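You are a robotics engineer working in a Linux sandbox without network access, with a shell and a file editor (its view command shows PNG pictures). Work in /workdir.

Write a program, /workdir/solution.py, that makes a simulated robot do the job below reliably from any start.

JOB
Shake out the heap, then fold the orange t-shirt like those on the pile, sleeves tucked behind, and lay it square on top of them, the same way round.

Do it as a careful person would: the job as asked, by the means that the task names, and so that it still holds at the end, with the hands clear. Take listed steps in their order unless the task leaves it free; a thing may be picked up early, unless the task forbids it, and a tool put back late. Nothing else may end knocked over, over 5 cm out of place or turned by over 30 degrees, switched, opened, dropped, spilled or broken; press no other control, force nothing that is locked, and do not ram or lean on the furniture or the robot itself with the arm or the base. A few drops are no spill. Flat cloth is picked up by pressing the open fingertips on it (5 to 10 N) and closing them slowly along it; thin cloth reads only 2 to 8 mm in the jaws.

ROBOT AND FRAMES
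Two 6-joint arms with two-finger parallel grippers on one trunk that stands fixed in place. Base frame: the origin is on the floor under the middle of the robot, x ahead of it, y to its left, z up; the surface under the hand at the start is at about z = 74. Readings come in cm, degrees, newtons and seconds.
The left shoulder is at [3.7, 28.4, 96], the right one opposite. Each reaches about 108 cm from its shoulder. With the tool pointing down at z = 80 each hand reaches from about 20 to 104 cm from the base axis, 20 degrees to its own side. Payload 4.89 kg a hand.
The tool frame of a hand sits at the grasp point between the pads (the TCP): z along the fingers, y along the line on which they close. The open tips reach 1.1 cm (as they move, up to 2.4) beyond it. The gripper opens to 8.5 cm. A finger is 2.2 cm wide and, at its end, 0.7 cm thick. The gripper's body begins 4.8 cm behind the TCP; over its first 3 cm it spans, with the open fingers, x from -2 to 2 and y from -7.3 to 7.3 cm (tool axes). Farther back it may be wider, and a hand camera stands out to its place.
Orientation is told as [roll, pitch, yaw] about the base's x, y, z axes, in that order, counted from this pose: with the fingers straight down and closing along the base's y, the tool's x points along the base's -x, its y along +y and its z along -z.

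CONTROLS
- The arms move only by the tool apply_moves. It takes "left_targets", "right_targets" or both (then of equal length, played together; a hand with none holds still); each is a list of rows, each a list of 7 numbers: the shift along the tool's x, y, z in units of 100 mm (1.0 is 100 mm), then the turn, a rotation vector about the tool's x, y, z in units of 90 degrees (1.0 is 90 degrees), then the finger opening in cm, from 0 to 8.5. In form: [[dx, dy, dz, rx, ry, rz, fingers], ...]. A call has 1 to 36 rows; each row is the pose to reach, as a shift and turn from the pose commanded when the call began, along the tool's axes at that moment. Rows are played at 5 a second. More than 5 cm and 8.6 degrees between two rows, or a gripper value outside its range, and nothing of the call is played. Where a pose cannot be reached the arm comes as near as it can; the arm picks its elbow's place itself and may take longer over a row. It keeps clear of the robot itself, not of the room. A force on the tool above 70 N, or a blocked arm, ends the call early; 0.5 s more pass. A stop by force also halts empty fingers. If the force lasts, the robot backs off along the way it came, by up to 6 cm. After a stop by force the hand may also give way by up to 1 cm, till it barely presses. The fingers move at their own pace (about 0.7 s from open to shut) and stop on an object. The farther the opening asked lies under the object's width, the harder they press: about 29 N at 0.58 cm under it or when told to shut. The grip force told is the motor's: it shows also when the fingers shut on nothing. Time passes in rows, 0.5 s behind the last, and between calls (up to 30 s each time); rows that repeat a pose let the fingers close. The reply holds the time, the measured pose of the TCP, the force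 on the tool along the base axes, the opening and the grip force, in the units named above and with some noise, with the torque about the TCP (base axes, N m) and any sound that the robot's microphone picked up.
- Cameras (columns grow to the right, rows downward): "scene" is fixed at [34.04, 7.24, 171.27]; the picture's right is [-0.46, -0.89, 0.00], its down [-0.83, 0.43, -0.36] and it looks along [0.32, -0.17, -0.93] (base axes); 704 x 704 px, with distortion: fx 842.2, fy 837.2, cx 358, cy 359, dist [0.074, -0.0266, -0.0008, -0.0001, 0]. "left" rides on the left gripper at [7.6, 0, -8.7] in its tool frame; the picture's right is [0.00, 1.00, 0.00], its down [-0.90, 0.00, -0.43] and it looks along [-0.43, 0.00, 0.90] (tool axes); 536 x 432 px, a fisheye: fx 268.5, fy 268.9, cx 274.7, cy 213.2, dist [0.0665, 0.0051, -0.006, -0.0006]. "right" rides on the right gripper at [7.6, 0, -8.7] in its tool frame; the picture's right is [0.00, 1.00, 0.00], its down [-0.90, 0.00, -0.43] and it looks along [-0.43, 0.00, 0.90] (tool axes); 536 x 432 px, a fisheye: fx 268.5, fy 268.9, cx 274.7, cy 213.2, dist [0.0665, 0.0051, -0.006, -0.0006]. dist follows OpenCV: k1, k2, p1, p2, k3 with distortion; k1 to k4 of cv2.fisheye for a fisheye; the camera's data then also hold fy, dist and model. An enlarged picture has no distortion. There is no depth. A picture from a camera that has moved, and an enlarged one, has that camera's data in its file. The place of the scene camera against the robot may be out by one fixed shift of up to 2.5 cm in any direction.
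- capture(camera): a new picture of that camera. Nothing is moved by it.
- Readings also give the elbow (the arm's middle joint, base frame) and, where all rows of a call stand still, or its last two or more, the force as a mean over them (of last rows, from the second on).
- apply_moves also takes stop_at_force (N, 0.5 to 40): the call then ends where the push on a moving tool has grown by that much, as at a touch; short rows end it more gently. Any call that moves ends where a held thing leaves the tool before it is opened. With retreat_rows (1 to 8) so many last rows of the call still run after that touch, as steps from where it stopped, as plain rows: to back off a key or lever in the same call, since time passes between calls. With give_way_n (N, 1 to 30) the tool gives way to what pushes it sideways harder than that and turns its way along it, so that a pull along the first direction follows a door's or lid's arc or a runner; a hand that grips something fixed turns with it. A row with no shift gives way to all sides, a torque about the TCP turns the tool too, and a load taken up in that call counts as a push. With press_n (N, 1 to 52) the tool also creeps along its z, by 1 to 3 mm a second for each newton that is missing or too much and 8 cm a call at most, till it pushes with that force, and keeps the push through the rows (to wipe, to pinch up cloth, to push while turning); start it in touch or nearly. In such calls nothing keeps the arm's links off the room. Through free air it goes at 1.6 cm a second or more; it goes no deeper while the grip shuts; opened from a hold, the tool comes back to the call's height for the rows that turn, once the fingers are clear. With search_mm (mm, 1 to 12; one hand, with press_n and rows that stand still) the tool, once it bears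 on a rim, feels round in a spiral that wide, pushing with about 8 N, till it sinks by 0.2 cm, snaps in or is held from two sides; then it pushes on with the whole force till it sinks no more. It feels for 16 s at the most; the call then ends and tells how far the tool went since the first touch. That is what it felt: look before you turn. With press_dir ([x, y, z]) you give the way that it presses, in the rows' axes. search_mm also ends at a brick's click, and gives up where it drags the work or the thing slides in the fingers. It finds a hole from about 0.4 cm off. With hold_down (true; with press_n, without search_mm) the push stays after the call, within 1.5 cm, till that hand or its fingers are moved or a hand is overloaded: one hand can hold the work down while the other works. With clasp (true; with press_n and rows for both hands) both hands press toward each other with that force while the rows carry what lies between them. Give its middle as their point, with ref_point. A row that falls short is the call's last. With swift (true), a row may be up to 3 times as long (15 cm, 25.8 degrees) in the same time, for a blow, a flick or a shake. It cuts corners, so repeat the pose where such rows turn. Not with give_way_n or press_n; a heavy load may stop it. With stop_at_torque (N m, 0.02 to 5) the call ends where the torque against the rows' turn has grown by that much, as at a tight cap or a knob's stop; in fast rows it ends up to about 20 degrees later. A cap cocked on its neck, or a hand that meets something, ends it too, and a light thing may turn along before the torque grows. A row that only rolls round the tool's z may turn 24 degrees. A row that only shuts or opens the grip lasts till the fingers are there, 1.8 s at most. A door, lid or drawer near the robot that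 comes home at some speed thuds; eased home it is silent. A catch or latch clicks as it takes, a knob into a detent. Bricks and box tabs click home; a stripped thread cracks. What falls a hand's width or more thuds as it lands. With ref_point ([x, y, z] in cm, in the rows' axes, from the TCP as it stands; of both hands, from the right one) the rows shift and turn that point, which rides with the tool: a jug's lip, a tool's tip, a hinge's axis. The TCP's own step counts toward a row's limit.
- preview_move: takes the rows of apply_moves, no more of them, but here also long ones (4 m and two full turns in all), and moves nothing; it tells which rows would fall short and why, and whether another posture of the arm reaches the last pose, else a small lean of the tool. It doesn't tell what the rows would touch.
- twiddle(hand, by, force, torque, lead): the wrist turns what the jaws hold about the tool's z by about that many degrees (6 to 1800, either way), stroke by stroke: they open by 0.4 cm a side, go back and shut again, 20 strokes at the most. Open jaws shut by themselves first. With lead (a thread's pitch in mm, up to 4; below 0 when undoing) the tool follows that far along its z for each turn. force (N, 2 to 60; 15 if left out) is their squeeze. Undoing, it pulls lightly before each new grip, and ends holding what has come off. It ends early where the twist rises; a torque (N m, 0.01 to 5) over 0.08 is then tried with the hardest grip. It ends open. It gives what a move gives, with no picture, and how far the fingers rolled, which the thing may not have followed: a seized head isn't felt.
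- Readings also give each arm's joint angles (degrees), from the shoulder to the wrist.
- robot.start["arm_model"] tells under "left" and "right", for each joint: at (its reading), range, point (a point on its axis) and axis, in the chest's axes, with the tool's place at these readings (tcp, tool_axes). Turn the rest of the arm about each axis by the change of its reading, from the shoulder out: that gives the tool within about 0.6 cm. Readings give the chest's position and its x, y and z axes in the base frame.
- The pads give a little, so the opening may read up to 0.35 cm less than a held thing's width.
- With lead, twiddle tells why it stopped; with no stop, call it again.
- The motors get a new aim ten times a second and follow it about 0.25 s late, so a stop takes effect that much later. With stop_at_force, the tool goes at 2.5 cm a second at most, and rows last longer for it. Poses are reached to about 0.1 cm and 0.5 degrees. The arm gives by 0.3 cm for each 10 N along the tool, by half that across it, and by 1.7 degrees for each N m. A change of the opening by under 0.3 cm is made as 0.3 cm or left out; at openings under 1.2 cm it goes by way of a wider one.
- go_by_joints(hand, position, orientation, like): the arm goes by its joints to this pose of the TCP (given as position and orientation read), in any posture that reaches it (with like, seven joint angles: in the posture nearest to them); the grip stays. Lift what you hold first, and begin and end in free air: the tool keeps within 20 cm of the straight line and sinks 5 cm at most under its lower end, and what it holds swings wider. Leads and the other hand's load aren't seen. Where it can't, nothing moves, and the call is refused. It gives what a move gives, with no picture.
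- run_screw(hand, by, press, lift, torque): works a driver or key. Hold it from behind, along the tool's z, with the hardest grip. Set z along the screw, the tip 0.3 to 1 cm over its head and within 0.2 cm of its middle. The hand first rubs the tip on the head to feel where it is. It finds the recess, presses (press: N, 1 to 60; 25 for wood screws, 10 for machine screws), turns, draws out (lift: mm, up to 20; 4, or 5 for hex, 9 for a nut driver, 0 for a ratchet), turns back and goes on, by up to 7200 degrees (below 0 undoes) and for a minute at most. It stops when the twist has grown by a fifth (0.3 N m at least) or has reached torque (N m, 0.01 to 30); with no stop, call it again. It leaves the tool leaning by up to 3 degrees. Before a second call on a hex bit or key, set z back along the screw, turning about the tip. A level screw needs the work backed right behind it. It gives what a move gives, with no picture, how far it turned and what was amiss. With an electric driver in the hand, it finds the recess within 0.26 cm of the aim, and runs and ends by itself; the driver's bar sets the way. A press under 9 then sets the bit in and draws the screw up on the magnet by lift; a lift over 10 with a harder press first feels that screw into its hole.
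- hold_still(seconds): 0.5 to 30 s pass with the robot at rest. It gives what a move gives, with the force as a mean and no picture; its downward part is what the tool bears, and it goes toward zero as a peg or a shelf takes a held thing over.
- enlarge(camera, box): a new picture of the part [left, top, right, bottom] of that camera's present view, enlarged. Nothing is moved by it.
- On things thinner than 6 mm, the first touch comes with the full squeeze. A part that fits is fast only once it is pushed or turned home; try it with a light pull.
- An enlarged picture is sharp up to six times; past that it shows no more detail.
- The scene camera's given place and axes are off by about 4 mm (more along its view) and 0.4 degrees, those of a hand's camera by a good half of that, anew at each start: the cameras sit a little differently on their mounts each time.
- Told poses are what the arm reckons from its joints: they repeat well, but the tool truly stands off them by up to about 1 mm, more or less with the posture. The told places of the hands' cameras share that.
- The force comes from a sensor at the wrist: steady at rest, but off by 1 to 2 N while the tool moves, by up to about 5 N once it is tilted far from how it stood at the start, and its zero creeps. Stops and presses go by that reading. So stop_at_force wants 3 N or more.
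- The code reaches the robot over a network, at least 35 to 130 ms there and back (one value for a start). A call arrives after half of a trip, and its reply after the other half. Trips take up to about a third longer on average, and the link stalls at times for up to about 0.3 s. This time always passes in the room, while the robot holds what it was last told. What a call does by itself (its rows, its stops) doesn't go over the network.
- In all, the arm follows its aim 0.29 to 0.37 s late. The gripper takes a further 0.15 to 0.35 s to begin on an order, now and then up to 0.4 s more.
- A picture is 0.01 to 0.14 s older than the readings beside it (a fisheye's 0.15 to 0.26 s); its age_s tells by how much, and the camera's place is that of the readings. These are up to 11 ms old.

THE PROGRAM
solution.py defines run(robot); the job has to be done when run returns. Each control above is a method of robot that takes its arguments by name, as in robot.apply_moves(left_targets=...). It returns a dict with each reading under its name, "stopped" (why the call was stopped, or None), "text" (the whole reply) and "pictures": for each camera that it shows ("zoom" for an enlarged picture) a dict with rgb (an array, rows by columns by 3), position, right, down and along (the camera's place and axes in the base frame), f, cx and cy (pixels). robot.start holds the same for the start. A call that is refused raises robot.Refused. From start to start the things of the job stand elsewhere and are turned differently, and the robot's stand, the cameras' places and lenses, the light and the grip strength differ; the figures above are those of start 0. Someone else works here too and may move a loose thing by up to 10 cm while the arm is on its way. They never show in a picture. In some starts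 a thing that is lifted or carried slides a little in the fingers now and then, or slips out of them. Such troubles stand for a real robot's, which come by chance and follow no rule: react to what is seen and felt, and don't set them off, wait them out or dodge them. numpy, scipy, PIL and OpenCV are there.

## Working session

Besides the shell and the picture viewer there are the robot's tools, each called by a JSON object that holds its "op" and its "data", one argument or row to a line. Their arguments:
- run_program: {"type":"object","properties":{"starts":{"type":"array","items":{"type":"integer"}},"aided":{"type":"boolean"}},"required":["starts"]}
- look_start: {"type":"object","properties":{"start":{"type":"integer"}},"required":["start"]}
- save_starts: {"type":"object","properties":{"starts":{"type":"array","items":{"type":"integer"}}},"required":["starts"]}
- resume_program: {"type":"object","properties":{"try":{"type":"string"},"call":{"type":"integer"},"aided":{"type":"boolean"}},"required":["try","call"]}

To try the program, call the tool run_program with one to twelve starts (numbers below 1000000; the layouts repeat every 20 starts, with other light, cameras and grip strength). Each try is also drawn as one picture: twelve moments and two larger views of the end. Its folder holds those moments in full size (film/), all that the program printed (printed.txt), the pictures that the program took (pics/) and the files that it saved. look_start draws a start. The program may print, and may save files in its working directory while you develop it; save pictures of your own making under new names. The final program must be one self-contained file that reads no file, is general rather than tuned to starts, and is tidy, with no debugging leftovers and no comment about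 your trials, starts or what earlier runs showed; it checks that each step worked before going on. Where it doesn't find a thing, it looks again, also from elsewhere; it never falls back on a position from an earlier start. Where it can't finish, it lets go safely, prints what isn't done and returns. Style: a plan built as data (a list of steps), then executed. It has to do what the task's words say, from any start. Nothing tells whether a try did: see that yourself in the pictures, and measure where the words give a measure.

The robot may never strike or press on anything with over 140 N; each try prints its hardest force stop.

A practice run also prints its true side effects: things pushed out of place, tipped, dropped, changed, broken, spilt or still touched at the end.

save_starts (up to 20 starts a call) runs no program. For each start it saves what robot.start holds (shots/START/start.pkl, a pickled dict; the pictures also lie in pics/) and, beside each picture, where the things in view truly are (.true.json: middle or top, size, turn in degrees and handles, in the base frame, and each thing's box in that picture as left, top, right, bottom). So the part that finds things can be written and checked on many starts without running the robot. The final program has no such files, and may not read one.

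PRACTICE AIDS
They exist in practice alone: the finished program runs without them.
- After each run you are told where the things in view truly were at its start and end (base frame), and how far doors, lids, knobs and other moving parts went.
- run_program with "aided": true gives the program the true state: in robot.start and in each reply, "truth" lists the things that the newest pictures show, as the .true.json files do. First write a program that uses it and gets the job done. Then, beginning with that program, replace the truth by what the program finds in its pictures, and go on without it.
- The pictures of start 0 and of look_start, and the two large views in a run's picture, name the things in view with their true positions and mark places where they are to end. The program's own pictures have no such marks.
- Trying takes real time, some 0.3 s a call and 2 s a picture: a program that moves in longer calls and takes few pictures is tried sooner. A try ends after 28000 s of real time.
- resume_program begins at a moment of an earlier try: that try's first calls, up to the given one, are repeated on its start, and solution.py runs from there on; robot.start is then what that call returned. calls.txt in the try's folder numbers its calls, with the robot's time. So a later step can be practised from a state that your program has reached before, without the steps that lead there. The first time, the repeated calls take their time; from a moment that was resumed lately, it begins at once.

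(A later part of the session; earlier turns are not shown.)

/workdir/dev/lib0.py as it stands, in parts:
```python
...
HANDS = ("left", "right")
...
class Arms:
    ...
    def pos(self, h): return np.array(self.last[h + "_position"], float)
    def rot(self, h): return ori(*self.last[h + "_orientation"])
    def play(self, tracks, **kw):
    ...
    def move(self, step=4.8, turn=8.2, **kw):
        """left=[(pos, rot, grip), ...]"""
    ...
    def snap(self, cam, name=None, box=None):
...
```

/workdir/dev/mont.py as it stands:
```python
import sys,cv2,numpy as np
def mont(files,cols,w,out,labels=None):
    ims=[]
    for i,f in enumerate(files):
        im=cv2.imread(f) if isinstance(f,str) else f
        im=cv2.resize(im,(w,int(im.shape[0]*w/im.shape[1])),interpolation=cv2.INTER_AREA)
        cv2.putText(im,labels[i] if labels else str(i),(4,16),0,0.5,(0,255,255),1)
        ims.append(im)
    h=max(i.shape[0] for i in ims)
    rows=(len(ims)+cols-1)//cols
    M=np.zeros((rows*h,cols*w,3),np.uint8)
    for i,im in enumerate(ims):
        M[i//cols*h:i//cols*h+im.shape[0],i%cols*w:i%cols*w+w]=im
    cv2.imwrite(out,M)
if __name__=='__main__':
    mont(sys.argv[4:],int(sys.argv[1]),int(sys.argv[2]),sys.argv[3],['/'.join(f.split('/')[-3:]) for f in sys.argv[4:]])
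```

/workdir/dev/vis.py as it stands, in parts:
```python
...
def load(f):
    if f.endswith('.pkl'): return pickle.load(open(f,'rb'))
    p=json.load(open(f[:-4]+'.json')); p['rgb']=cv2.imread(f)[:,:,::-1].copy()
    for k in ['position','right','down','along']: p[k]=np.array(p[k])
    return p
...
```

View /workdir/dev/m.png

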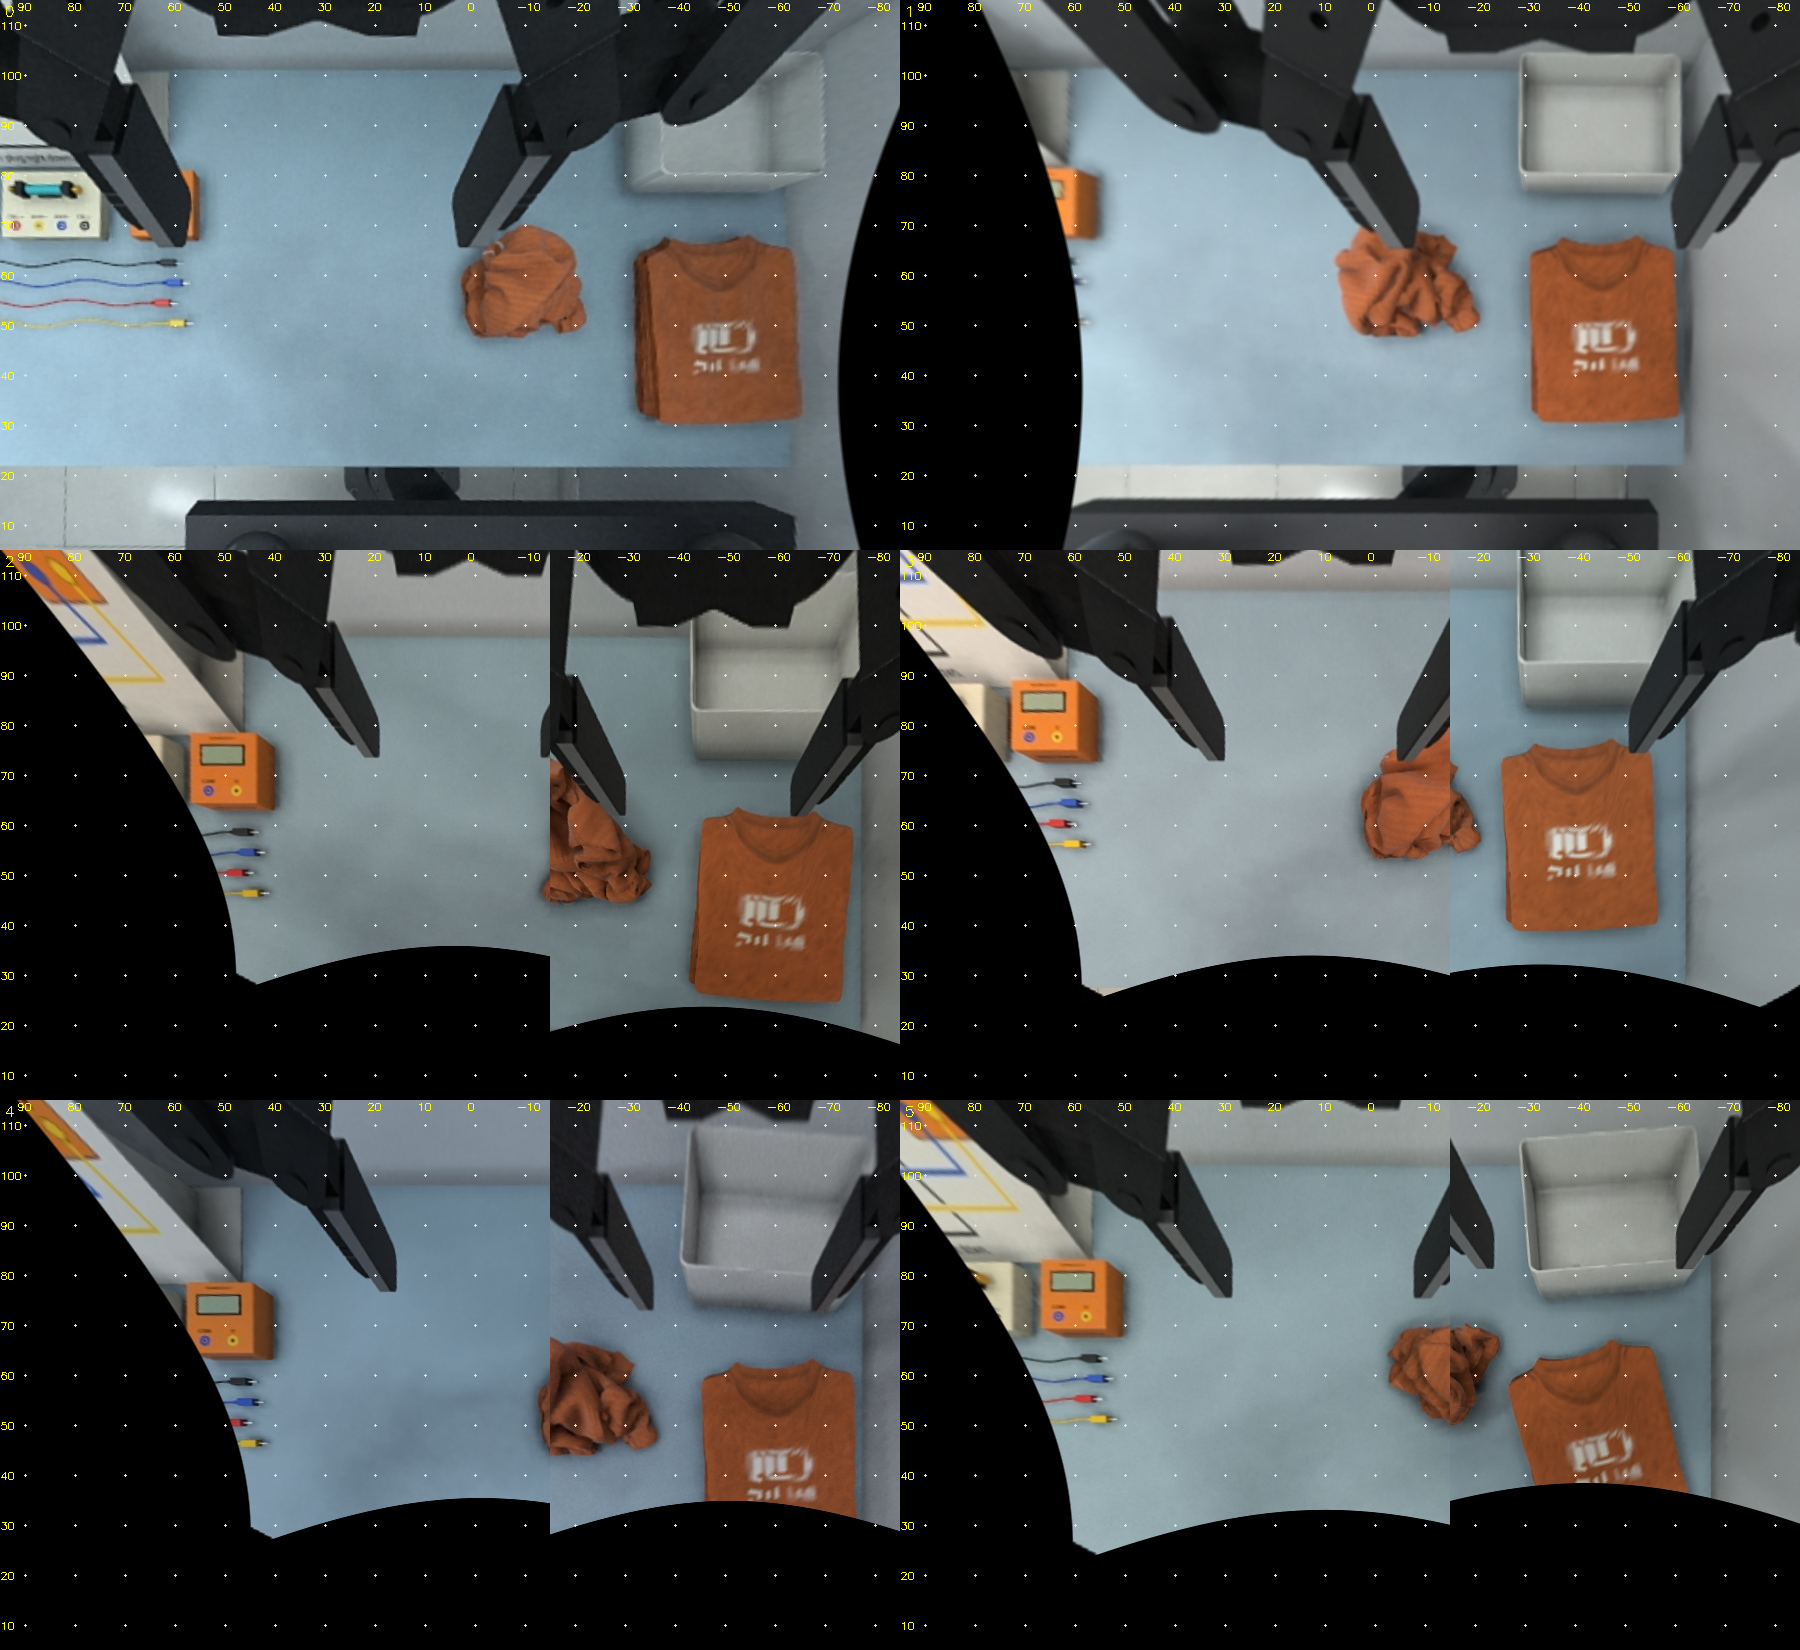

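```bash
cd /workdir; cat > dev/kin.py <<'E'
import numpy as np, pickle
from scipy.spatial.transform import Rotation as Rot
DOWN = np.diag([-1.0, 1.0, -1.0])
def ori(roll=0, pitch=0, yaw=0):
    return Rot.from_euler("xyz", [roll, pitch, yaw], degrees=True).as_matrix() @ DOWN
S=pickle.load(open('/workdir/shots/0/start.pkl','rb'))
class Kin:
    def __init__(s,h):
        m=S['arm_model'][h]; k=[0,1,3,4,5,6]
        s.q0=np.radians(m['at'])[k]; s.P=np.array(m['point'])[k]+[0,0,96]; s.A=np.array(m['axis'])[k]; s.tcp=np.array(m['tcp'])+[0,0,96]; s.R=np.array(m['tool_axes']).T; s.rng=np.radians(m['range'])[k]
    def fk(s,q):
        R=np.eye(3); t=np.zeros(3); P=[];A=[]
        Rs=Rot.from_rotvec(s.A*(q-s.q0)[:,None]).as_matrix()
        for i in range(6):
            P.append(R@s.P[i]+t); A.append(R@s.A[i])
            t=t+R@(s.P[i]-Rs[i]@s.P[i]); R=R@Rs[i]
        return R@s.tcp+t,R@s.R,np.array(P),np.array(A)
    def ik(s,p,R,q=None):
        q=s.q0.copy() if q is None else q.copy()
        for it in range(80):
            p1,R1,P,A=s.fk(q)
            e=np.r_[(np.array(p)-p1)/30,Rot.from_matrix(R@R1.T).as_rotvec()]
            if np.linalg.norm(e)<1e-3: break
            J=np.r_[np.cross(A,p1-P).T/30,A.T]
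            d=J.T@np.linalg.solve(J@J.T+1e-3*np.eye(6),e)
            q=np.clip(q+d*min(1,0.2/np.abs(d).max()),s.rng[:,0],s.rng[:,1])
        return q,np.linalg.norm(e),P
K={h:Kin(h) for h in ['left','right']}
def show(h,p,R):
    q,e,P=K[h].ik(p,R); print(h,p,'err %.3f'%e,np.degrees(q).round(0),P[2:].round(0).tolist())
if __name__=='__main__':
    print(K['right'].fk(np.radians([-26.5, -2.4, 75.7, 63.3, 68.4, -67.7])))
    show('left',(55,15,160),ori(0,-80,-30))
    show('left',(50,15,175),ori(0,-90,-30))
    show('left',(50,15,180),ori(0,-110,-30))
    show('right',(50,10,170),ori(0,-90,50))
    show('right',(50,10,175),ori(0,-110,50))
    show('right',(45,-35,120),ori(0,-100,60))
    show('right',(45,-30,120),ori(0,-100,70))
E
python3 dev/kin.py
cat > dev/e1.py <<'E'
def run(robot):
    a = Arms(robot)
    a.move(left=[((58,-5,100),ori(),8.5),((58,-5,83),None,None)], right=[((58,-30,115),ori(0,-30,20),8.5)])
    a.move(left=[(None,None,0)])
    a.snap('left')
    a.move(left=[((58,0,120),ori(0,-30,-10),0),((50,25,172),ori(0,-90,-30),0)], right=[((55,-22,120),ori(0,-70,35),8.5),((48,-15,120),ori(0,-70,55),8.5)])
    print(robot.hold_still(seconds=1)['text'])
    a.snap('right'); a.snap('scene'); a.snap('left')
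E
cat dev/lib0.py dev/e1.py > solution.py; cd dev; python3 -c "
from kin import *
show('right',(58,-30,115),ori(0,-30,20));show('right',(55,-22,120),ori(0,-70,35));show('right',(48,-15,120),ori(0,-70,55))"
```

```text
(array([ 53.26538573, -40.64463391, 125.82943724]), array([[-0.77126107, -0.6362152 ,  0.01972665],
       [-0.57669516,  0.71155636,  0.40138823],
       [-0.26940576,  0.29819883, -0.91569798]]), array([[  6.        , -42.        ,  96.        ],
       [ 12.15682008, -29.65293288,  96.        ],
       [  4.7136589 , -40.57937259, 138.45701316],
       [ 38.31819197, -57.3332866 , 149.73135669],
       [ 43.98675626, -45.96443534, 149.73141625],
       [ 52.99370218, -46.3496925 , 138.83016393]]), array([[ 0.00000000e+00,  0.00000000e+00,  1.00000000e+00],
       [ 4.46238730e-01,  8.94915312e-01,  0.00000000e+00],
       [ 4.46238730e-01,  8.94915312e-01,  2.76751227e-18],
       [-4.46238730e-01, -8.94915312e-01, -8.88005932e-18],
       [-8.81315947e-01,  4.39457571e-01,  1.73671859e-01],
       [ 1.97266540e-02,  4.01388229e-01, -9.15697985e-01]]))
left (55, 15, 160) err 0.000 [  3. -11.  76. 144.  64.  -5.] [[-2.0, 42.0, 138.0], [33.0, 40.0, 154.0], [32.0, 27.0, 154.0], [43.0, 22.0, 162.0]]
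left (50, 15, 175) err 0.000 [  4.  -6.  53. 137.  64.   0.] [[1.0, 42.0, 138.0], [30.0, 40.0, 165.0], [29.0, 27.0, 165.0], [38.0, 22.0, 175.0]]
left (50, 15, 180) err 0.000 [  5.  -2.  55. 164.  67.   9.] [[4.0, 41.0, 138.0], [35.0, 39.0, 162.0], [34.0, 26.0, 162.0], [38.0, 22.0, 175.0]]
right (50, 10, 170) err 0.000 [ 32.  13.  41. 145.  72.  -0.] [[14.0, -36.0, 137.0], [41.0, -19.0, 160.0], [34.0, -9.0, 160.0], [41.0, -1.0, 170.0]]
right (50, 10, 175) err 0.000 [ 32.  19.  38. 168.  74.   6.] [[17.0, -34.0, 136.0], [45.0, -16.0, 157.0], [38.0, -6.0, 157.0], [41.0, -0.0, 170.0]]
right (45, -35, 120) err 0.474 [ -53.   -8.  117.   -5.   25. -175.] [[3.0, -37.0, 138.0], [25.0, -67.0, 125.0], [36.0, -59.0, 125.0], [38.0, -47.0, 118.0]]
right (45, -30, 120) err 0.474 [ -43.   -4.  114.   -4.   25. -175.] [[4.0, -39.0, 138.0], [31.0, -65.0, 125.0], [40.0, -55.0, 125.0], [40.0, -43.0, 118.0]]
right (58, -30, 115) err 0.000 [ -8. -11. 111. 126.  76. -25.] [[-2.0, -40.0, 138.0], [36.0, -45.0, 131.0], [38.0, -33.0, 131.0], [51.0, -32.0, 127.0]]
right (55, -22, 120) err 0.000 [-13. -16. 132. 178.  46. -21.] [[-5.0, -39.0, 137.0], [29.0, -46.0, 119.0], [32.0, -34.0, 119.0], [44.0, -30.0, 125.0]]
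right (48, -15, 120) err 0.001 [-10. -22. 134. 161.  31. -37.] [[-10.0, -38.0, 135.0], [26.0, -45.0, 121.0], [28.0, -32.0, 121.0], [40.0, -26.0, 125.0]]
```

{"op": "run_program", "data": {
  "starts": [0],
  "aided": true
}}

```text
start 0: the program ran to its end; ended at 12 s after 8 calls; force stops 0; side effects: team tee is still touched; picture: runs/003_start0/film.png
truly, at the start (base frame, cm): orange t-shirt middle [58.2, -6.7, 78.4], its own corners (two of the hem, then the upper outer ends) [[48.8, -7.5, 74.4], [59.2, -4.9, 74.2], [50.2, -19.3, 75.2], [51.3, -0.8, 74.1]], the middle of its top edge [69.1, -9.9, 74.5], 12% lying open; folded orange t-shirt middle [50.4, -45.7, 76.9], turned -88.0 degrees; folded orange t-shirt middle [52.0, -45.1, 74.9], turned -90.0 degrees; white shirt tub middle [88.6, -44.2, 78.2], turned -90.0 degrees
truly, at the end (base frame, cm): orange t-shirt middle [55.3, 23.5, 158.5], its own corners (two of the hem, then the upper outer ends) [[54.8, 20.5, 147.6], [56.3, 23.9, 158.0], [55.4, 17.6, 145.8], [52.9, 32.8, 136.1]], the middle of its top edge [59.1, 22.9, 143.0], 8% lying open
.4, 0.6]), ('right', [57.96, -29.96, 115.01], 8.51, [-0.4, 0.3, 0.3])] None []
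  call rows 1 clock 5.5 (+2.8) real 28.2 [('left', [57.94, -5.01, 83.01], 0.83, [0.2, 0.1, 0.8])] None []
snap s01 left real 3.2 [{'name': 'orange t-shirt', 'centre': [58.1, -6.3, 77.8], 'corners': [[49.0, 0.8, 78.0], [52.1, -21.4, 74.7], [69.2, -13.9, 75.0], [64.8, 1.0, 78.6]], 'top_z': 86.1, 'own_corners': [[48.7, -7.7, 74.4], [59.2, -4.8, 74.1], [50.5, -19.6, 75.1], [51.2, -0.8, 74.1]], 'lies_open': 0.12, 'neck': [69.3, -9.9, 74.5]}]
  call rows 21 clock 10.5 (+5.0) real 54.2 [('left', [50.18, 24.84, 172.05], 0.8, [0.1, -6.0, -1.1]), ('right', [47.93, -15.06, 119.97], 8.51, [-0.2, 1.1, -1.3])] None []
clock: 12.0
left_position: [50.17, 24.83, 172.03]
left_orientation: [42.4, -89.7, -72.4]
left_wrist_force: [0.6, -6.5, -0.3]
left_mean force: [0.47, -6.15, -0.63]
left_moment: [0.18, 0.27, 0.78]
left_opening: 0.8
left_gripper_force: 21.5
left_joint angles: [-21.9, -14.5, 0.0, 64.9, 140.1, 38.1, -0.5]
left_elbow: [-3.6, 37.42, 137.1]
right_position: [47.93, -15.05, 119.99]
right_orientation: [-1.0, -70.3, 56.0]
right_wrist_force: [-0.5, 0.8, -1.4]
right_mean force: [-0.42, 0.87, -1.42]
right_moment: [0.25, -0.2, -0.07]
right_opening: 8.51
right_gripper_force: 0.1
right_joint angles: [-10.5, -22.0, 0.0, 134.3, 161.6, 31.1, -36.7]
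right_elbow: [-9.62, -38.4, 135.4]
chest position: [-0.01, -0.01, 96.0]
chest axes: [[1.0, 0.0, 0.0], [0.0, 1.0, 0.0], [0.0, 0.0, 1.0]]
snap s02 right real 2.5 [{'name': 'orange t-shirt', 'centre': [55.4, 23.4, 158.5], 'corners': [[47.0, 24.3, 153.4], [55.3, 13.2, 159.6], [64.6, 22.7, 144.3], [58.5, 33.4, 139.6]], 'top_z': 178.9, 'own_corners': [[54.9, 20.3, 147.6], [56.3, 23.8, 158.0], [55.4, 17.5, 145.8], [53.5, 32.3, 136.0]], 'lies_open': 0.08, 'neck': [59.2, 22.7, 143.0]}]
snap s03 scene real 1.6 [{'name': 'orange t-shirt', 'centre': [55.4, 23.4, 158.5], 'corners': [[47.0, 24.3, 153.4], [55.3, 13.2, 159.5], [64.6, 22.9, 144.3], [58.3, 33.5, 139.6]], 'top_z': 178.9, 'own_corners': [[54.9, 20.4, 147.6], [56.3, 23.8, 158.0], [55.4, 17.5, 145.8], [53.2, 32.5, 136.0]], 'lies_open': 0.08, 'neck': [59.2, 22.8, 143.0]}]
snap s04 left real 1.9 [{'name': 'orange t-shirt', 'centre': [55.3, 23.4, 158.5], 'corners': [[47.4, 26.0, 144.9], [55.4, 13.2, 159.5], [64.5, 23.0, 144.3], [56.3, 34.1, 139.7]], 'top_z': 178.9, 'own_corners': [[54.8, 20.4, 147.6], [56.3, 23.9, 158.0], [55.4, 17.6, 145.8], [53.0, 32.7, 136.1]], 'lies_open': 0.08, 'neck': [59.1, 22.9, 143.0]}]
```

```bash
cd /workdir; python3 dev/mont.py 3 640 dev/m.png $(ls runs/003_start0/pics/*.png | grep -v 000_); grep call runs/003_start0/printed.txt
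```

```text
  call rows 10 clock 2.7 (+2.7) real 5.4 [('left', [57.92, -5.06, 82.99], 8.51, [0.0, -0.4, 0.6]), ('right', [57.96, -29.96, 115.01], 8.51, [-0.4, 0.3, 0.3])] None []
  call rows 1 clock 5.5 (+2.8) real 28.2 [('left', [57.94, -5.01, 83.01], 0.83, [0.2, 0.1, 0.8])] None []
  call rows 21 clock 10.5 (+5.0) real 54.2 [('left', [50.18, 24.84, 172.05], 0.8, [0.1, -6.0, -1.1]), ('right', [47.93, -15.06, 119.97], 8.51, [-0.2, 1.1, -1.3])] None []
```

View /workdir/dev/m.png

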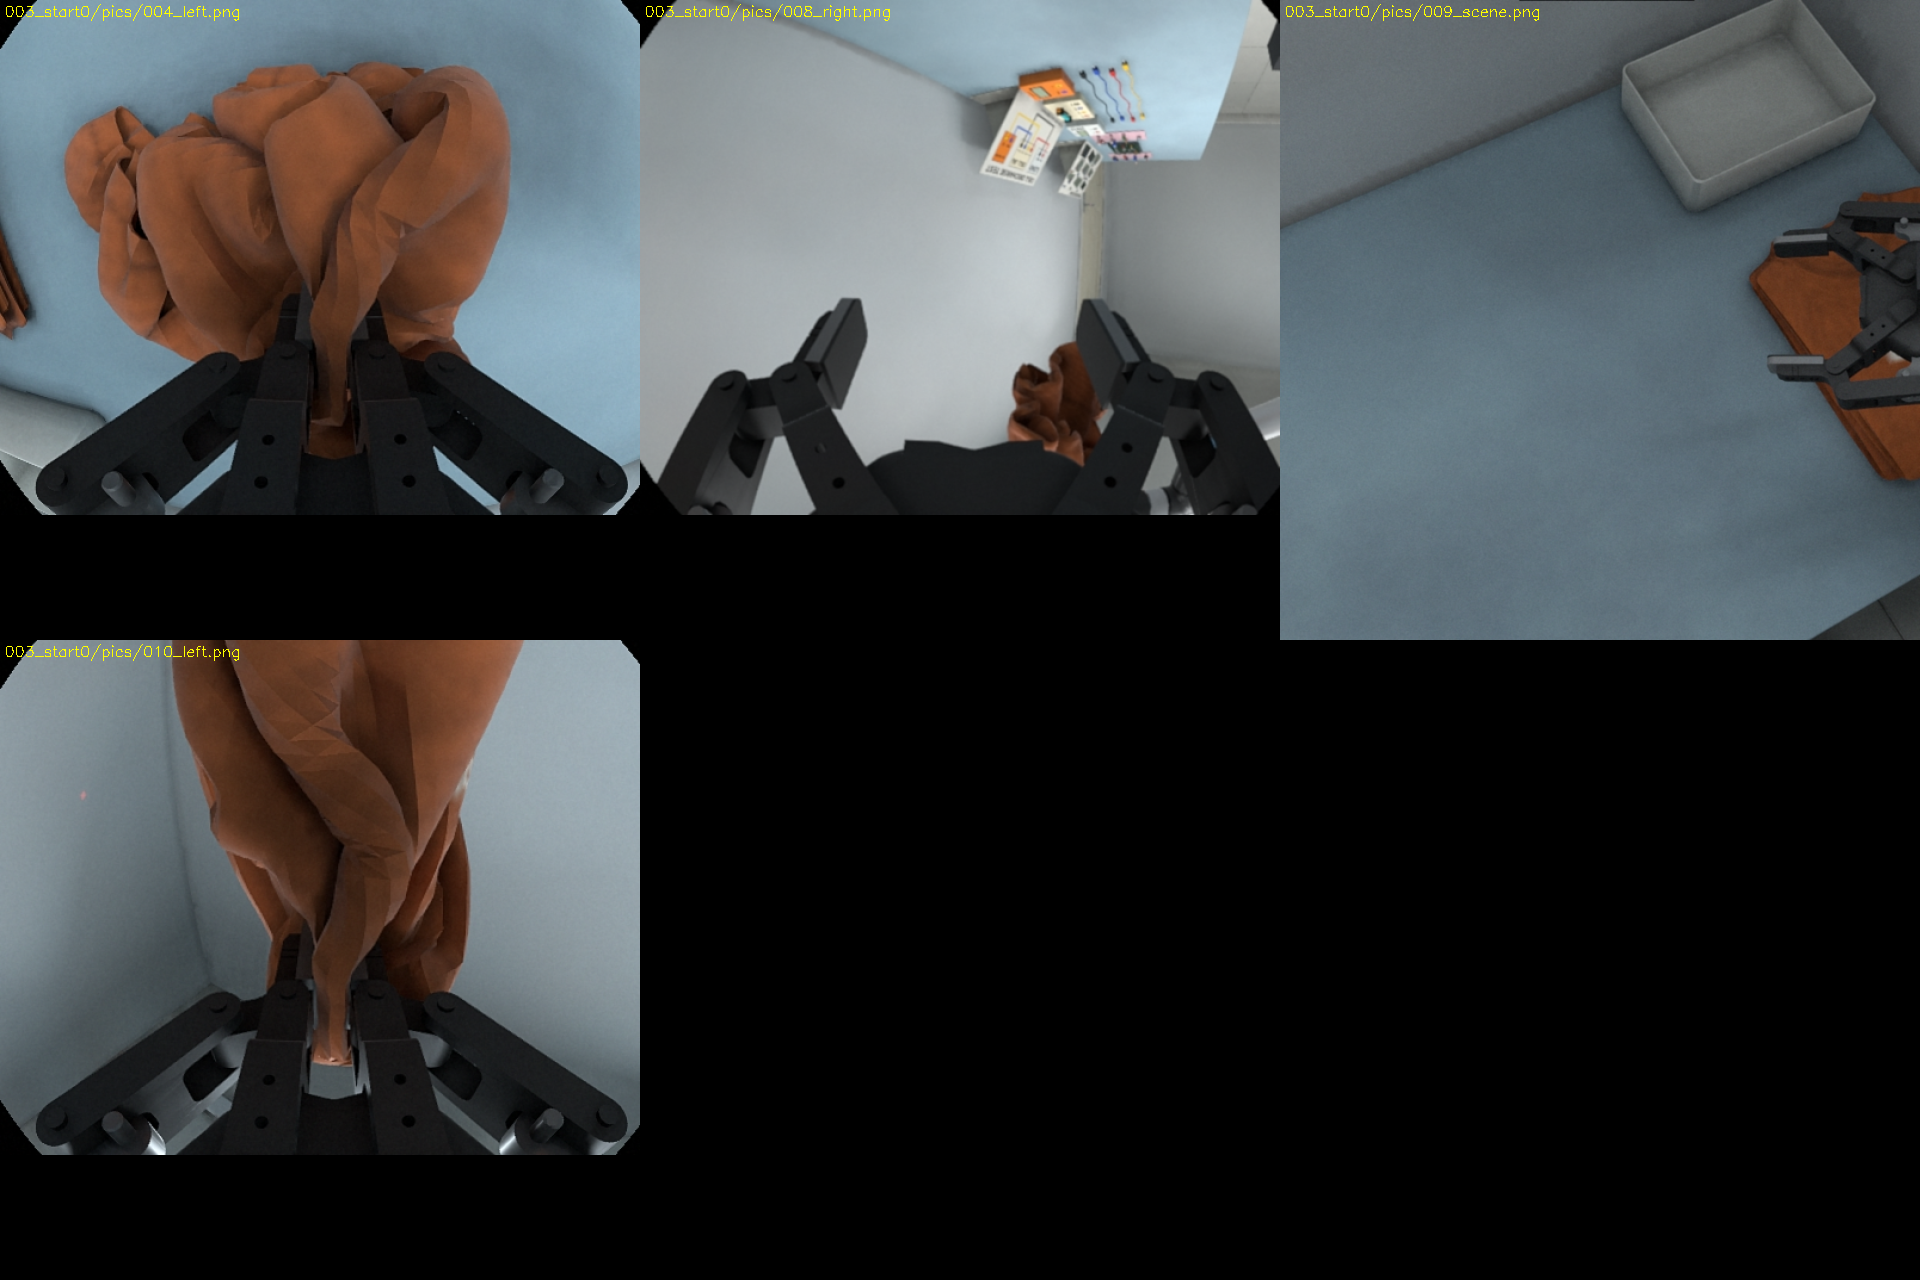

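```bash
cd /workdir; cat > dev/lib1.py <<'E'
from scipy import ndimage as ndi
TABLE = 74.0
SIDE = {"left": 1, "right": -1}
OTHER = {"left": "right", "right": "left"}
def project(p, P):
    d=np.asarray(P,float)-p['position']
    x,y,z=d@p['right'],d@p['down'],d@p['along']
    m=p.get('model')
    if m=='fisheye':
        r=np.hypot(x,y)+1e-9; t=np.arctan2(r,z); k=p['dist']
        td=t*(1+k[0]*t**2+k[1]*t**4+k[2]*t**6+k[3]*t**8); td=np.where(t<1.3,td,9)
        u,v=x/r*td,y/r*td
    else:
        z=np.maximum(z,1e-3); u,v=x/z,y/z
        if m:
            k=p['dist']; r2=np.minimum(u*u+v*v,1); s=1+k[0]*r2+k[1]*r2**2+k[4]*r2**3
            u,v=u*s+2*k[2]*u*v+k[3]*(r2+2*u*u), v*s+k[2]*(r2+2*v*v)+2*k[3]*u*v
    return np.stack([p['f']*u+p['cx'],p.get('fy',p['f'])*v+p['cy']],-1)
def orange(rgb):
    f=cv2.GaussianBlur(rgb.astype(np.float32),(0,0),0.7)
    return (f[...,0]-f[...,2])/(f.sum(-1)+20)>0.16
def sample(p,P):
    uv=project(p,P).astype(np.float32)
    return cv2.remap(p['rgb'],uv[...,0],uv[...,1],cv2.INTER_LINEAR)
def cloth_points(p,xr,yr,z=TABLE+0.5):
    X,Y=np.meshgrid(np.arange(*xr,0.25),np.arange(*yr,0.25),indexing='ij')
    m=ndi.binary_opening(orange(sample(p,np.stack([X,Y,0*X+z],-1))),iterations=1)
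    l,n=ndi.label(m); m=l==1+np.argmax(np.bincount(l.ravel())[1:])
    return np.stack([X[m],Y[m]],-1)
def reach_of_tips(w):
    return 2.4-5.715*(1-np.sqrt(1-((w/2-0.55)/5.715)**2))
def pinch(a, spots, width=5.0, floor=TABLE, force=7, rows=6):
    """spots: hand -> (xy, yaw)"""
    z=floor+reach_of_tips(width)
    a.move(**{h:[((*xy,z+10),ori(0,0,yaw),width),((*xy,z+2),None,None),((*xy,z+0.5),None,None)] for h,(xy,yaw) in spots.items()})
    ws=[width]*2+list(np.linspace(width,0,rows+1)[1:])+[0]
    a.play({h:[(a.pos(h)+[0,0,-0.3+reach_of_tips(w)-reach_of_tips(width)],a.rot(h),w) for w in ws] for h in spots},press_n=force)
def shake(a,hands,d=(0,0,-12),n=2):
    a.play({h:[(a.pos(h)+np.array(d)*k,a.rot(h),0) for k in [1,1,0,0]*n] for h in hands},swift=True)
E
cat > dev/e2.py <<'E'
def run(robot):
    a = Arms(robot)
    T={t['name']:t for t in robot.start['truth']}
    hc=np.array(T['orange t-shirt']['centre'][:2]); c=hc+[4,20]
    py=T['folded orange t-shirt']['centre'][1]+19
    a.move(left=[((hc[0]+2,hc[1]+3,115),ori(0,10,0),8.5)], right=[((42,-32,128),ori(35,0,0),8.5)])
    p=a.snap('left')
    P=cloth_points(p,(hc[0]-20,hc[0]+20),(py,hc[1]+25))
    m=P.mean(0); tip=P[np.argmax(np.linalg.norm(P-m,axis=1))]; d=(tip-m)/np.linalg.norm(tip-m)
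    yaw=(np.degrees(np.arctan2(d[1],d[0]))-90+120)%180-120
    pinch(a,{'left':(tip-2*d,yaw)},6)
    a.snap('left')
    h='left'
    for k in range(3):
        s=SIDE[h]; o=OTHER[h]
        hang=np.array([50,c[1]*0.5-4*s,174])
        if k==0:
            a.move(**{h:[((*a.pos(h)[:2],95),None,0),((50,hang[1],135),ori(0,-45,-45*s),0),(hang,ori(0,-90,-45*s),0)]})
        else:
            a.move(**{h:[(hang,ori(0,-90,-45*s),0)],o:[((42,hang[1]-38*s,126),ori(35*s,0,0),8.5)]})
        shake(a,[h])
        p=a.snap(o)
        X,Z=np.meshgrid(np.arange(hang[0]-18,hang[0]+14,.5),np.arange(60,130,.5))
        mk=orange(sample(p,np.stack([X,0*X+hang[1],Z],-1)))
        low=max(74,Z[mk].min()) if mk.any() else 130
        print('low',low)
        z=174-(low-74)
        a.move(**{h:[((50,hang[1],min(174,z+3)),ori(0,-90+(174-z),-45*s),0),((52,hang[1]+36*s,z-30),ori(0,-60+(174-z),-20*s),0)],
                  o:[(None,None,None),((48,hang[1]-10*s,115),ori(10*s,5,0),8.5)]})
        p=a.snap(o); a.snap(o,box=[130,0,420,290]); a.snap('scene')
        P=cloth_points(p,(25,70),(hang[1]-20,hang[1]+30) if s>0 else (hang[1]-30,hang[1]+20))
        tip=P[np.argmin(P[:,1]*s)]; near=P[np.linalg.norm(P-tip,axis=1)<5].mean(0); d=(tip-near)/np.linalg.norm(tip-near)
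        yaw=(np.degrees(np.arctan2(d[1],d[0])))%180-90
        print('tail',tip,d,yaw)
        pinch(a,{o:(tip-2*d,yaw)},5)
        a.snap(o)
        if k<2:
            a.move(**{o:[((*a.pos(o)[:2],90),None,0),((50,hang[1]-8*s,135),ori(0,-45,35*s),0)],h:[(None,None,0),((52,hang[1]+25*s,115),ori(0,0,0),0)]})
            a.move(**{h:[(None,None,8.5)]})
            h=o
    x0=c[0]+15
    a.move(left=[((55,c[1]+25,120),ori(0,0,0),0),((x0,c[1]+39,125),ori(0,-30,0),0)],right=[((55,c[1]-25,120),ori(0,0,0),0),((x0,c[1]-39,125),ori(0,-30,0),0)])
    shake(a,HANDS)
    a.snap('left');a.snap('right');a.snap('scene')
    a.move(left=[((c[0]-22,c[1]+39,79),ori(0,0,0),0)],right=[((c[0]-22,c[1]-39,79),ori(0,0,0),0)])
    a.move(left=[(None,None,5)],right=[(None,None,5)])
    a.move(left=[(a.pos('left')+[0,0,12],None,8.5),((46,c[1]+5,143),ori(0,-12,0),8.5)],right=[(a.pos('right')+[0,0,12],None,8.5),((40,-35,135),ori(15,-10,0),8.5)])
    a.snap('left');a.snap('left',box=[140,0,410,270]);a.snap('right');a.snap('scene')
E
cat dev/lib0.py dev/lib1.py dev/e2.py > solution.py; cd dev; python3 -c "
from kin import *
show('right',(42,-32,128),ori(35,0,0));show('right',(42,-42,126),ori(35,0,0));show('right',(42,-35,126),ori(35,0,0));show('right',(50,11,174),ori(0,-90,45));show('left',(50,-5,174),ori(0,-90,-45));show('right',(52,-28,144),ori(0,-60,20));show('right',(82,-26,125),ori(0,-30,0));show('left',(46,3,143),ori(0,-12,0));show('right',(35,-35,79),ori())
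show('right',(40,-35,135),ori(15,-10,0))"
```

```text
right (42, -32, 128) err 0.000 [-28. -17.  86.  51.  60. -33.] [[-5.0, -36.0, 137.0], [28.0, -53.0, 151.0], [34.0, -41.0, 151.0], [42.0, -40.0, 140.0]]
right (42, -42, 126) err 0.000 [-41. -14.  85.  46.  65. -47.] [[-1.0, -35.0, 137.0], [27.0, -59.0, 150.0], [35.0, -50.0, 150.0], [42.0, -50.0, 138.0]]
right (42, -35, 126) err 0.000 [-32. -17.  88.  51.  61. -38.] [[-4.0, -35.0, 137.0], [27.0, -55.0, 149.0], [34.0, -44.0, 149.0], [42.0, -43.0, 138.0]]
right (50, 11, 174) err 0.001 [ 36.  22.  21. 133.  81.  -0.] [[19.0, -32.0, 135.0], [40.0, -16.0, 164.0], [33.0, -6.0, 164.0], [40.0, 1.0, 174.0]]
left (50, -5, 174) err 0.000 [ 29.  12.  35. 138.  74.   0.] [[14.0, 37.0, 138.0], [39.0, 23.0, 164.0], [33.0, 12.0, 164.0], [40.0, 5.0, 174.0]]
right (52, -28, 144) err 0.001 [-15. -26.  96. 124.  60. -19.] [[-12.0, -36.0, 134.0], [23.0, -46.0, 148.0], [27.0, -34.0, 148.0], [40.0, -32.0, 151.0]]
right (82, -26, 125) err 0.000 [  2.  24.  57. 111.  91.   2.] [[23.0, -41.0, 135.0], [62.0, -39.0, 141.0], [61.0, -26.0, 141.0], [75.0, -26.0, 137.0]]
left (46, 3, 143) err 0.000 [33. 20. 23. 53. 97. 33.] [[18.0, 34.0, 136.0], [40.0, 19.0, 165.0], [33.0, 8.0, 165.0], [43.0, 3.0, 157.0]]
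right (35, -35, 79) err 0.000 [-13.  -1. 155. 154.  90. -13.] [[6.0, -41.0, 138.0], [22.0, -45.0, 103.0], [25.0, -33.0, 103.0], [35.0, -35.0, 93.0]]
right (40, -35, 135) err 0.001 [-25. -22.  77.  58.  72. -26.] [[-8.0, -35.0, 136.0], [21.0, -49.0, 158.0], [27.0, -37.0, 158.0], [38.0, -39.0, 148.0]]
```

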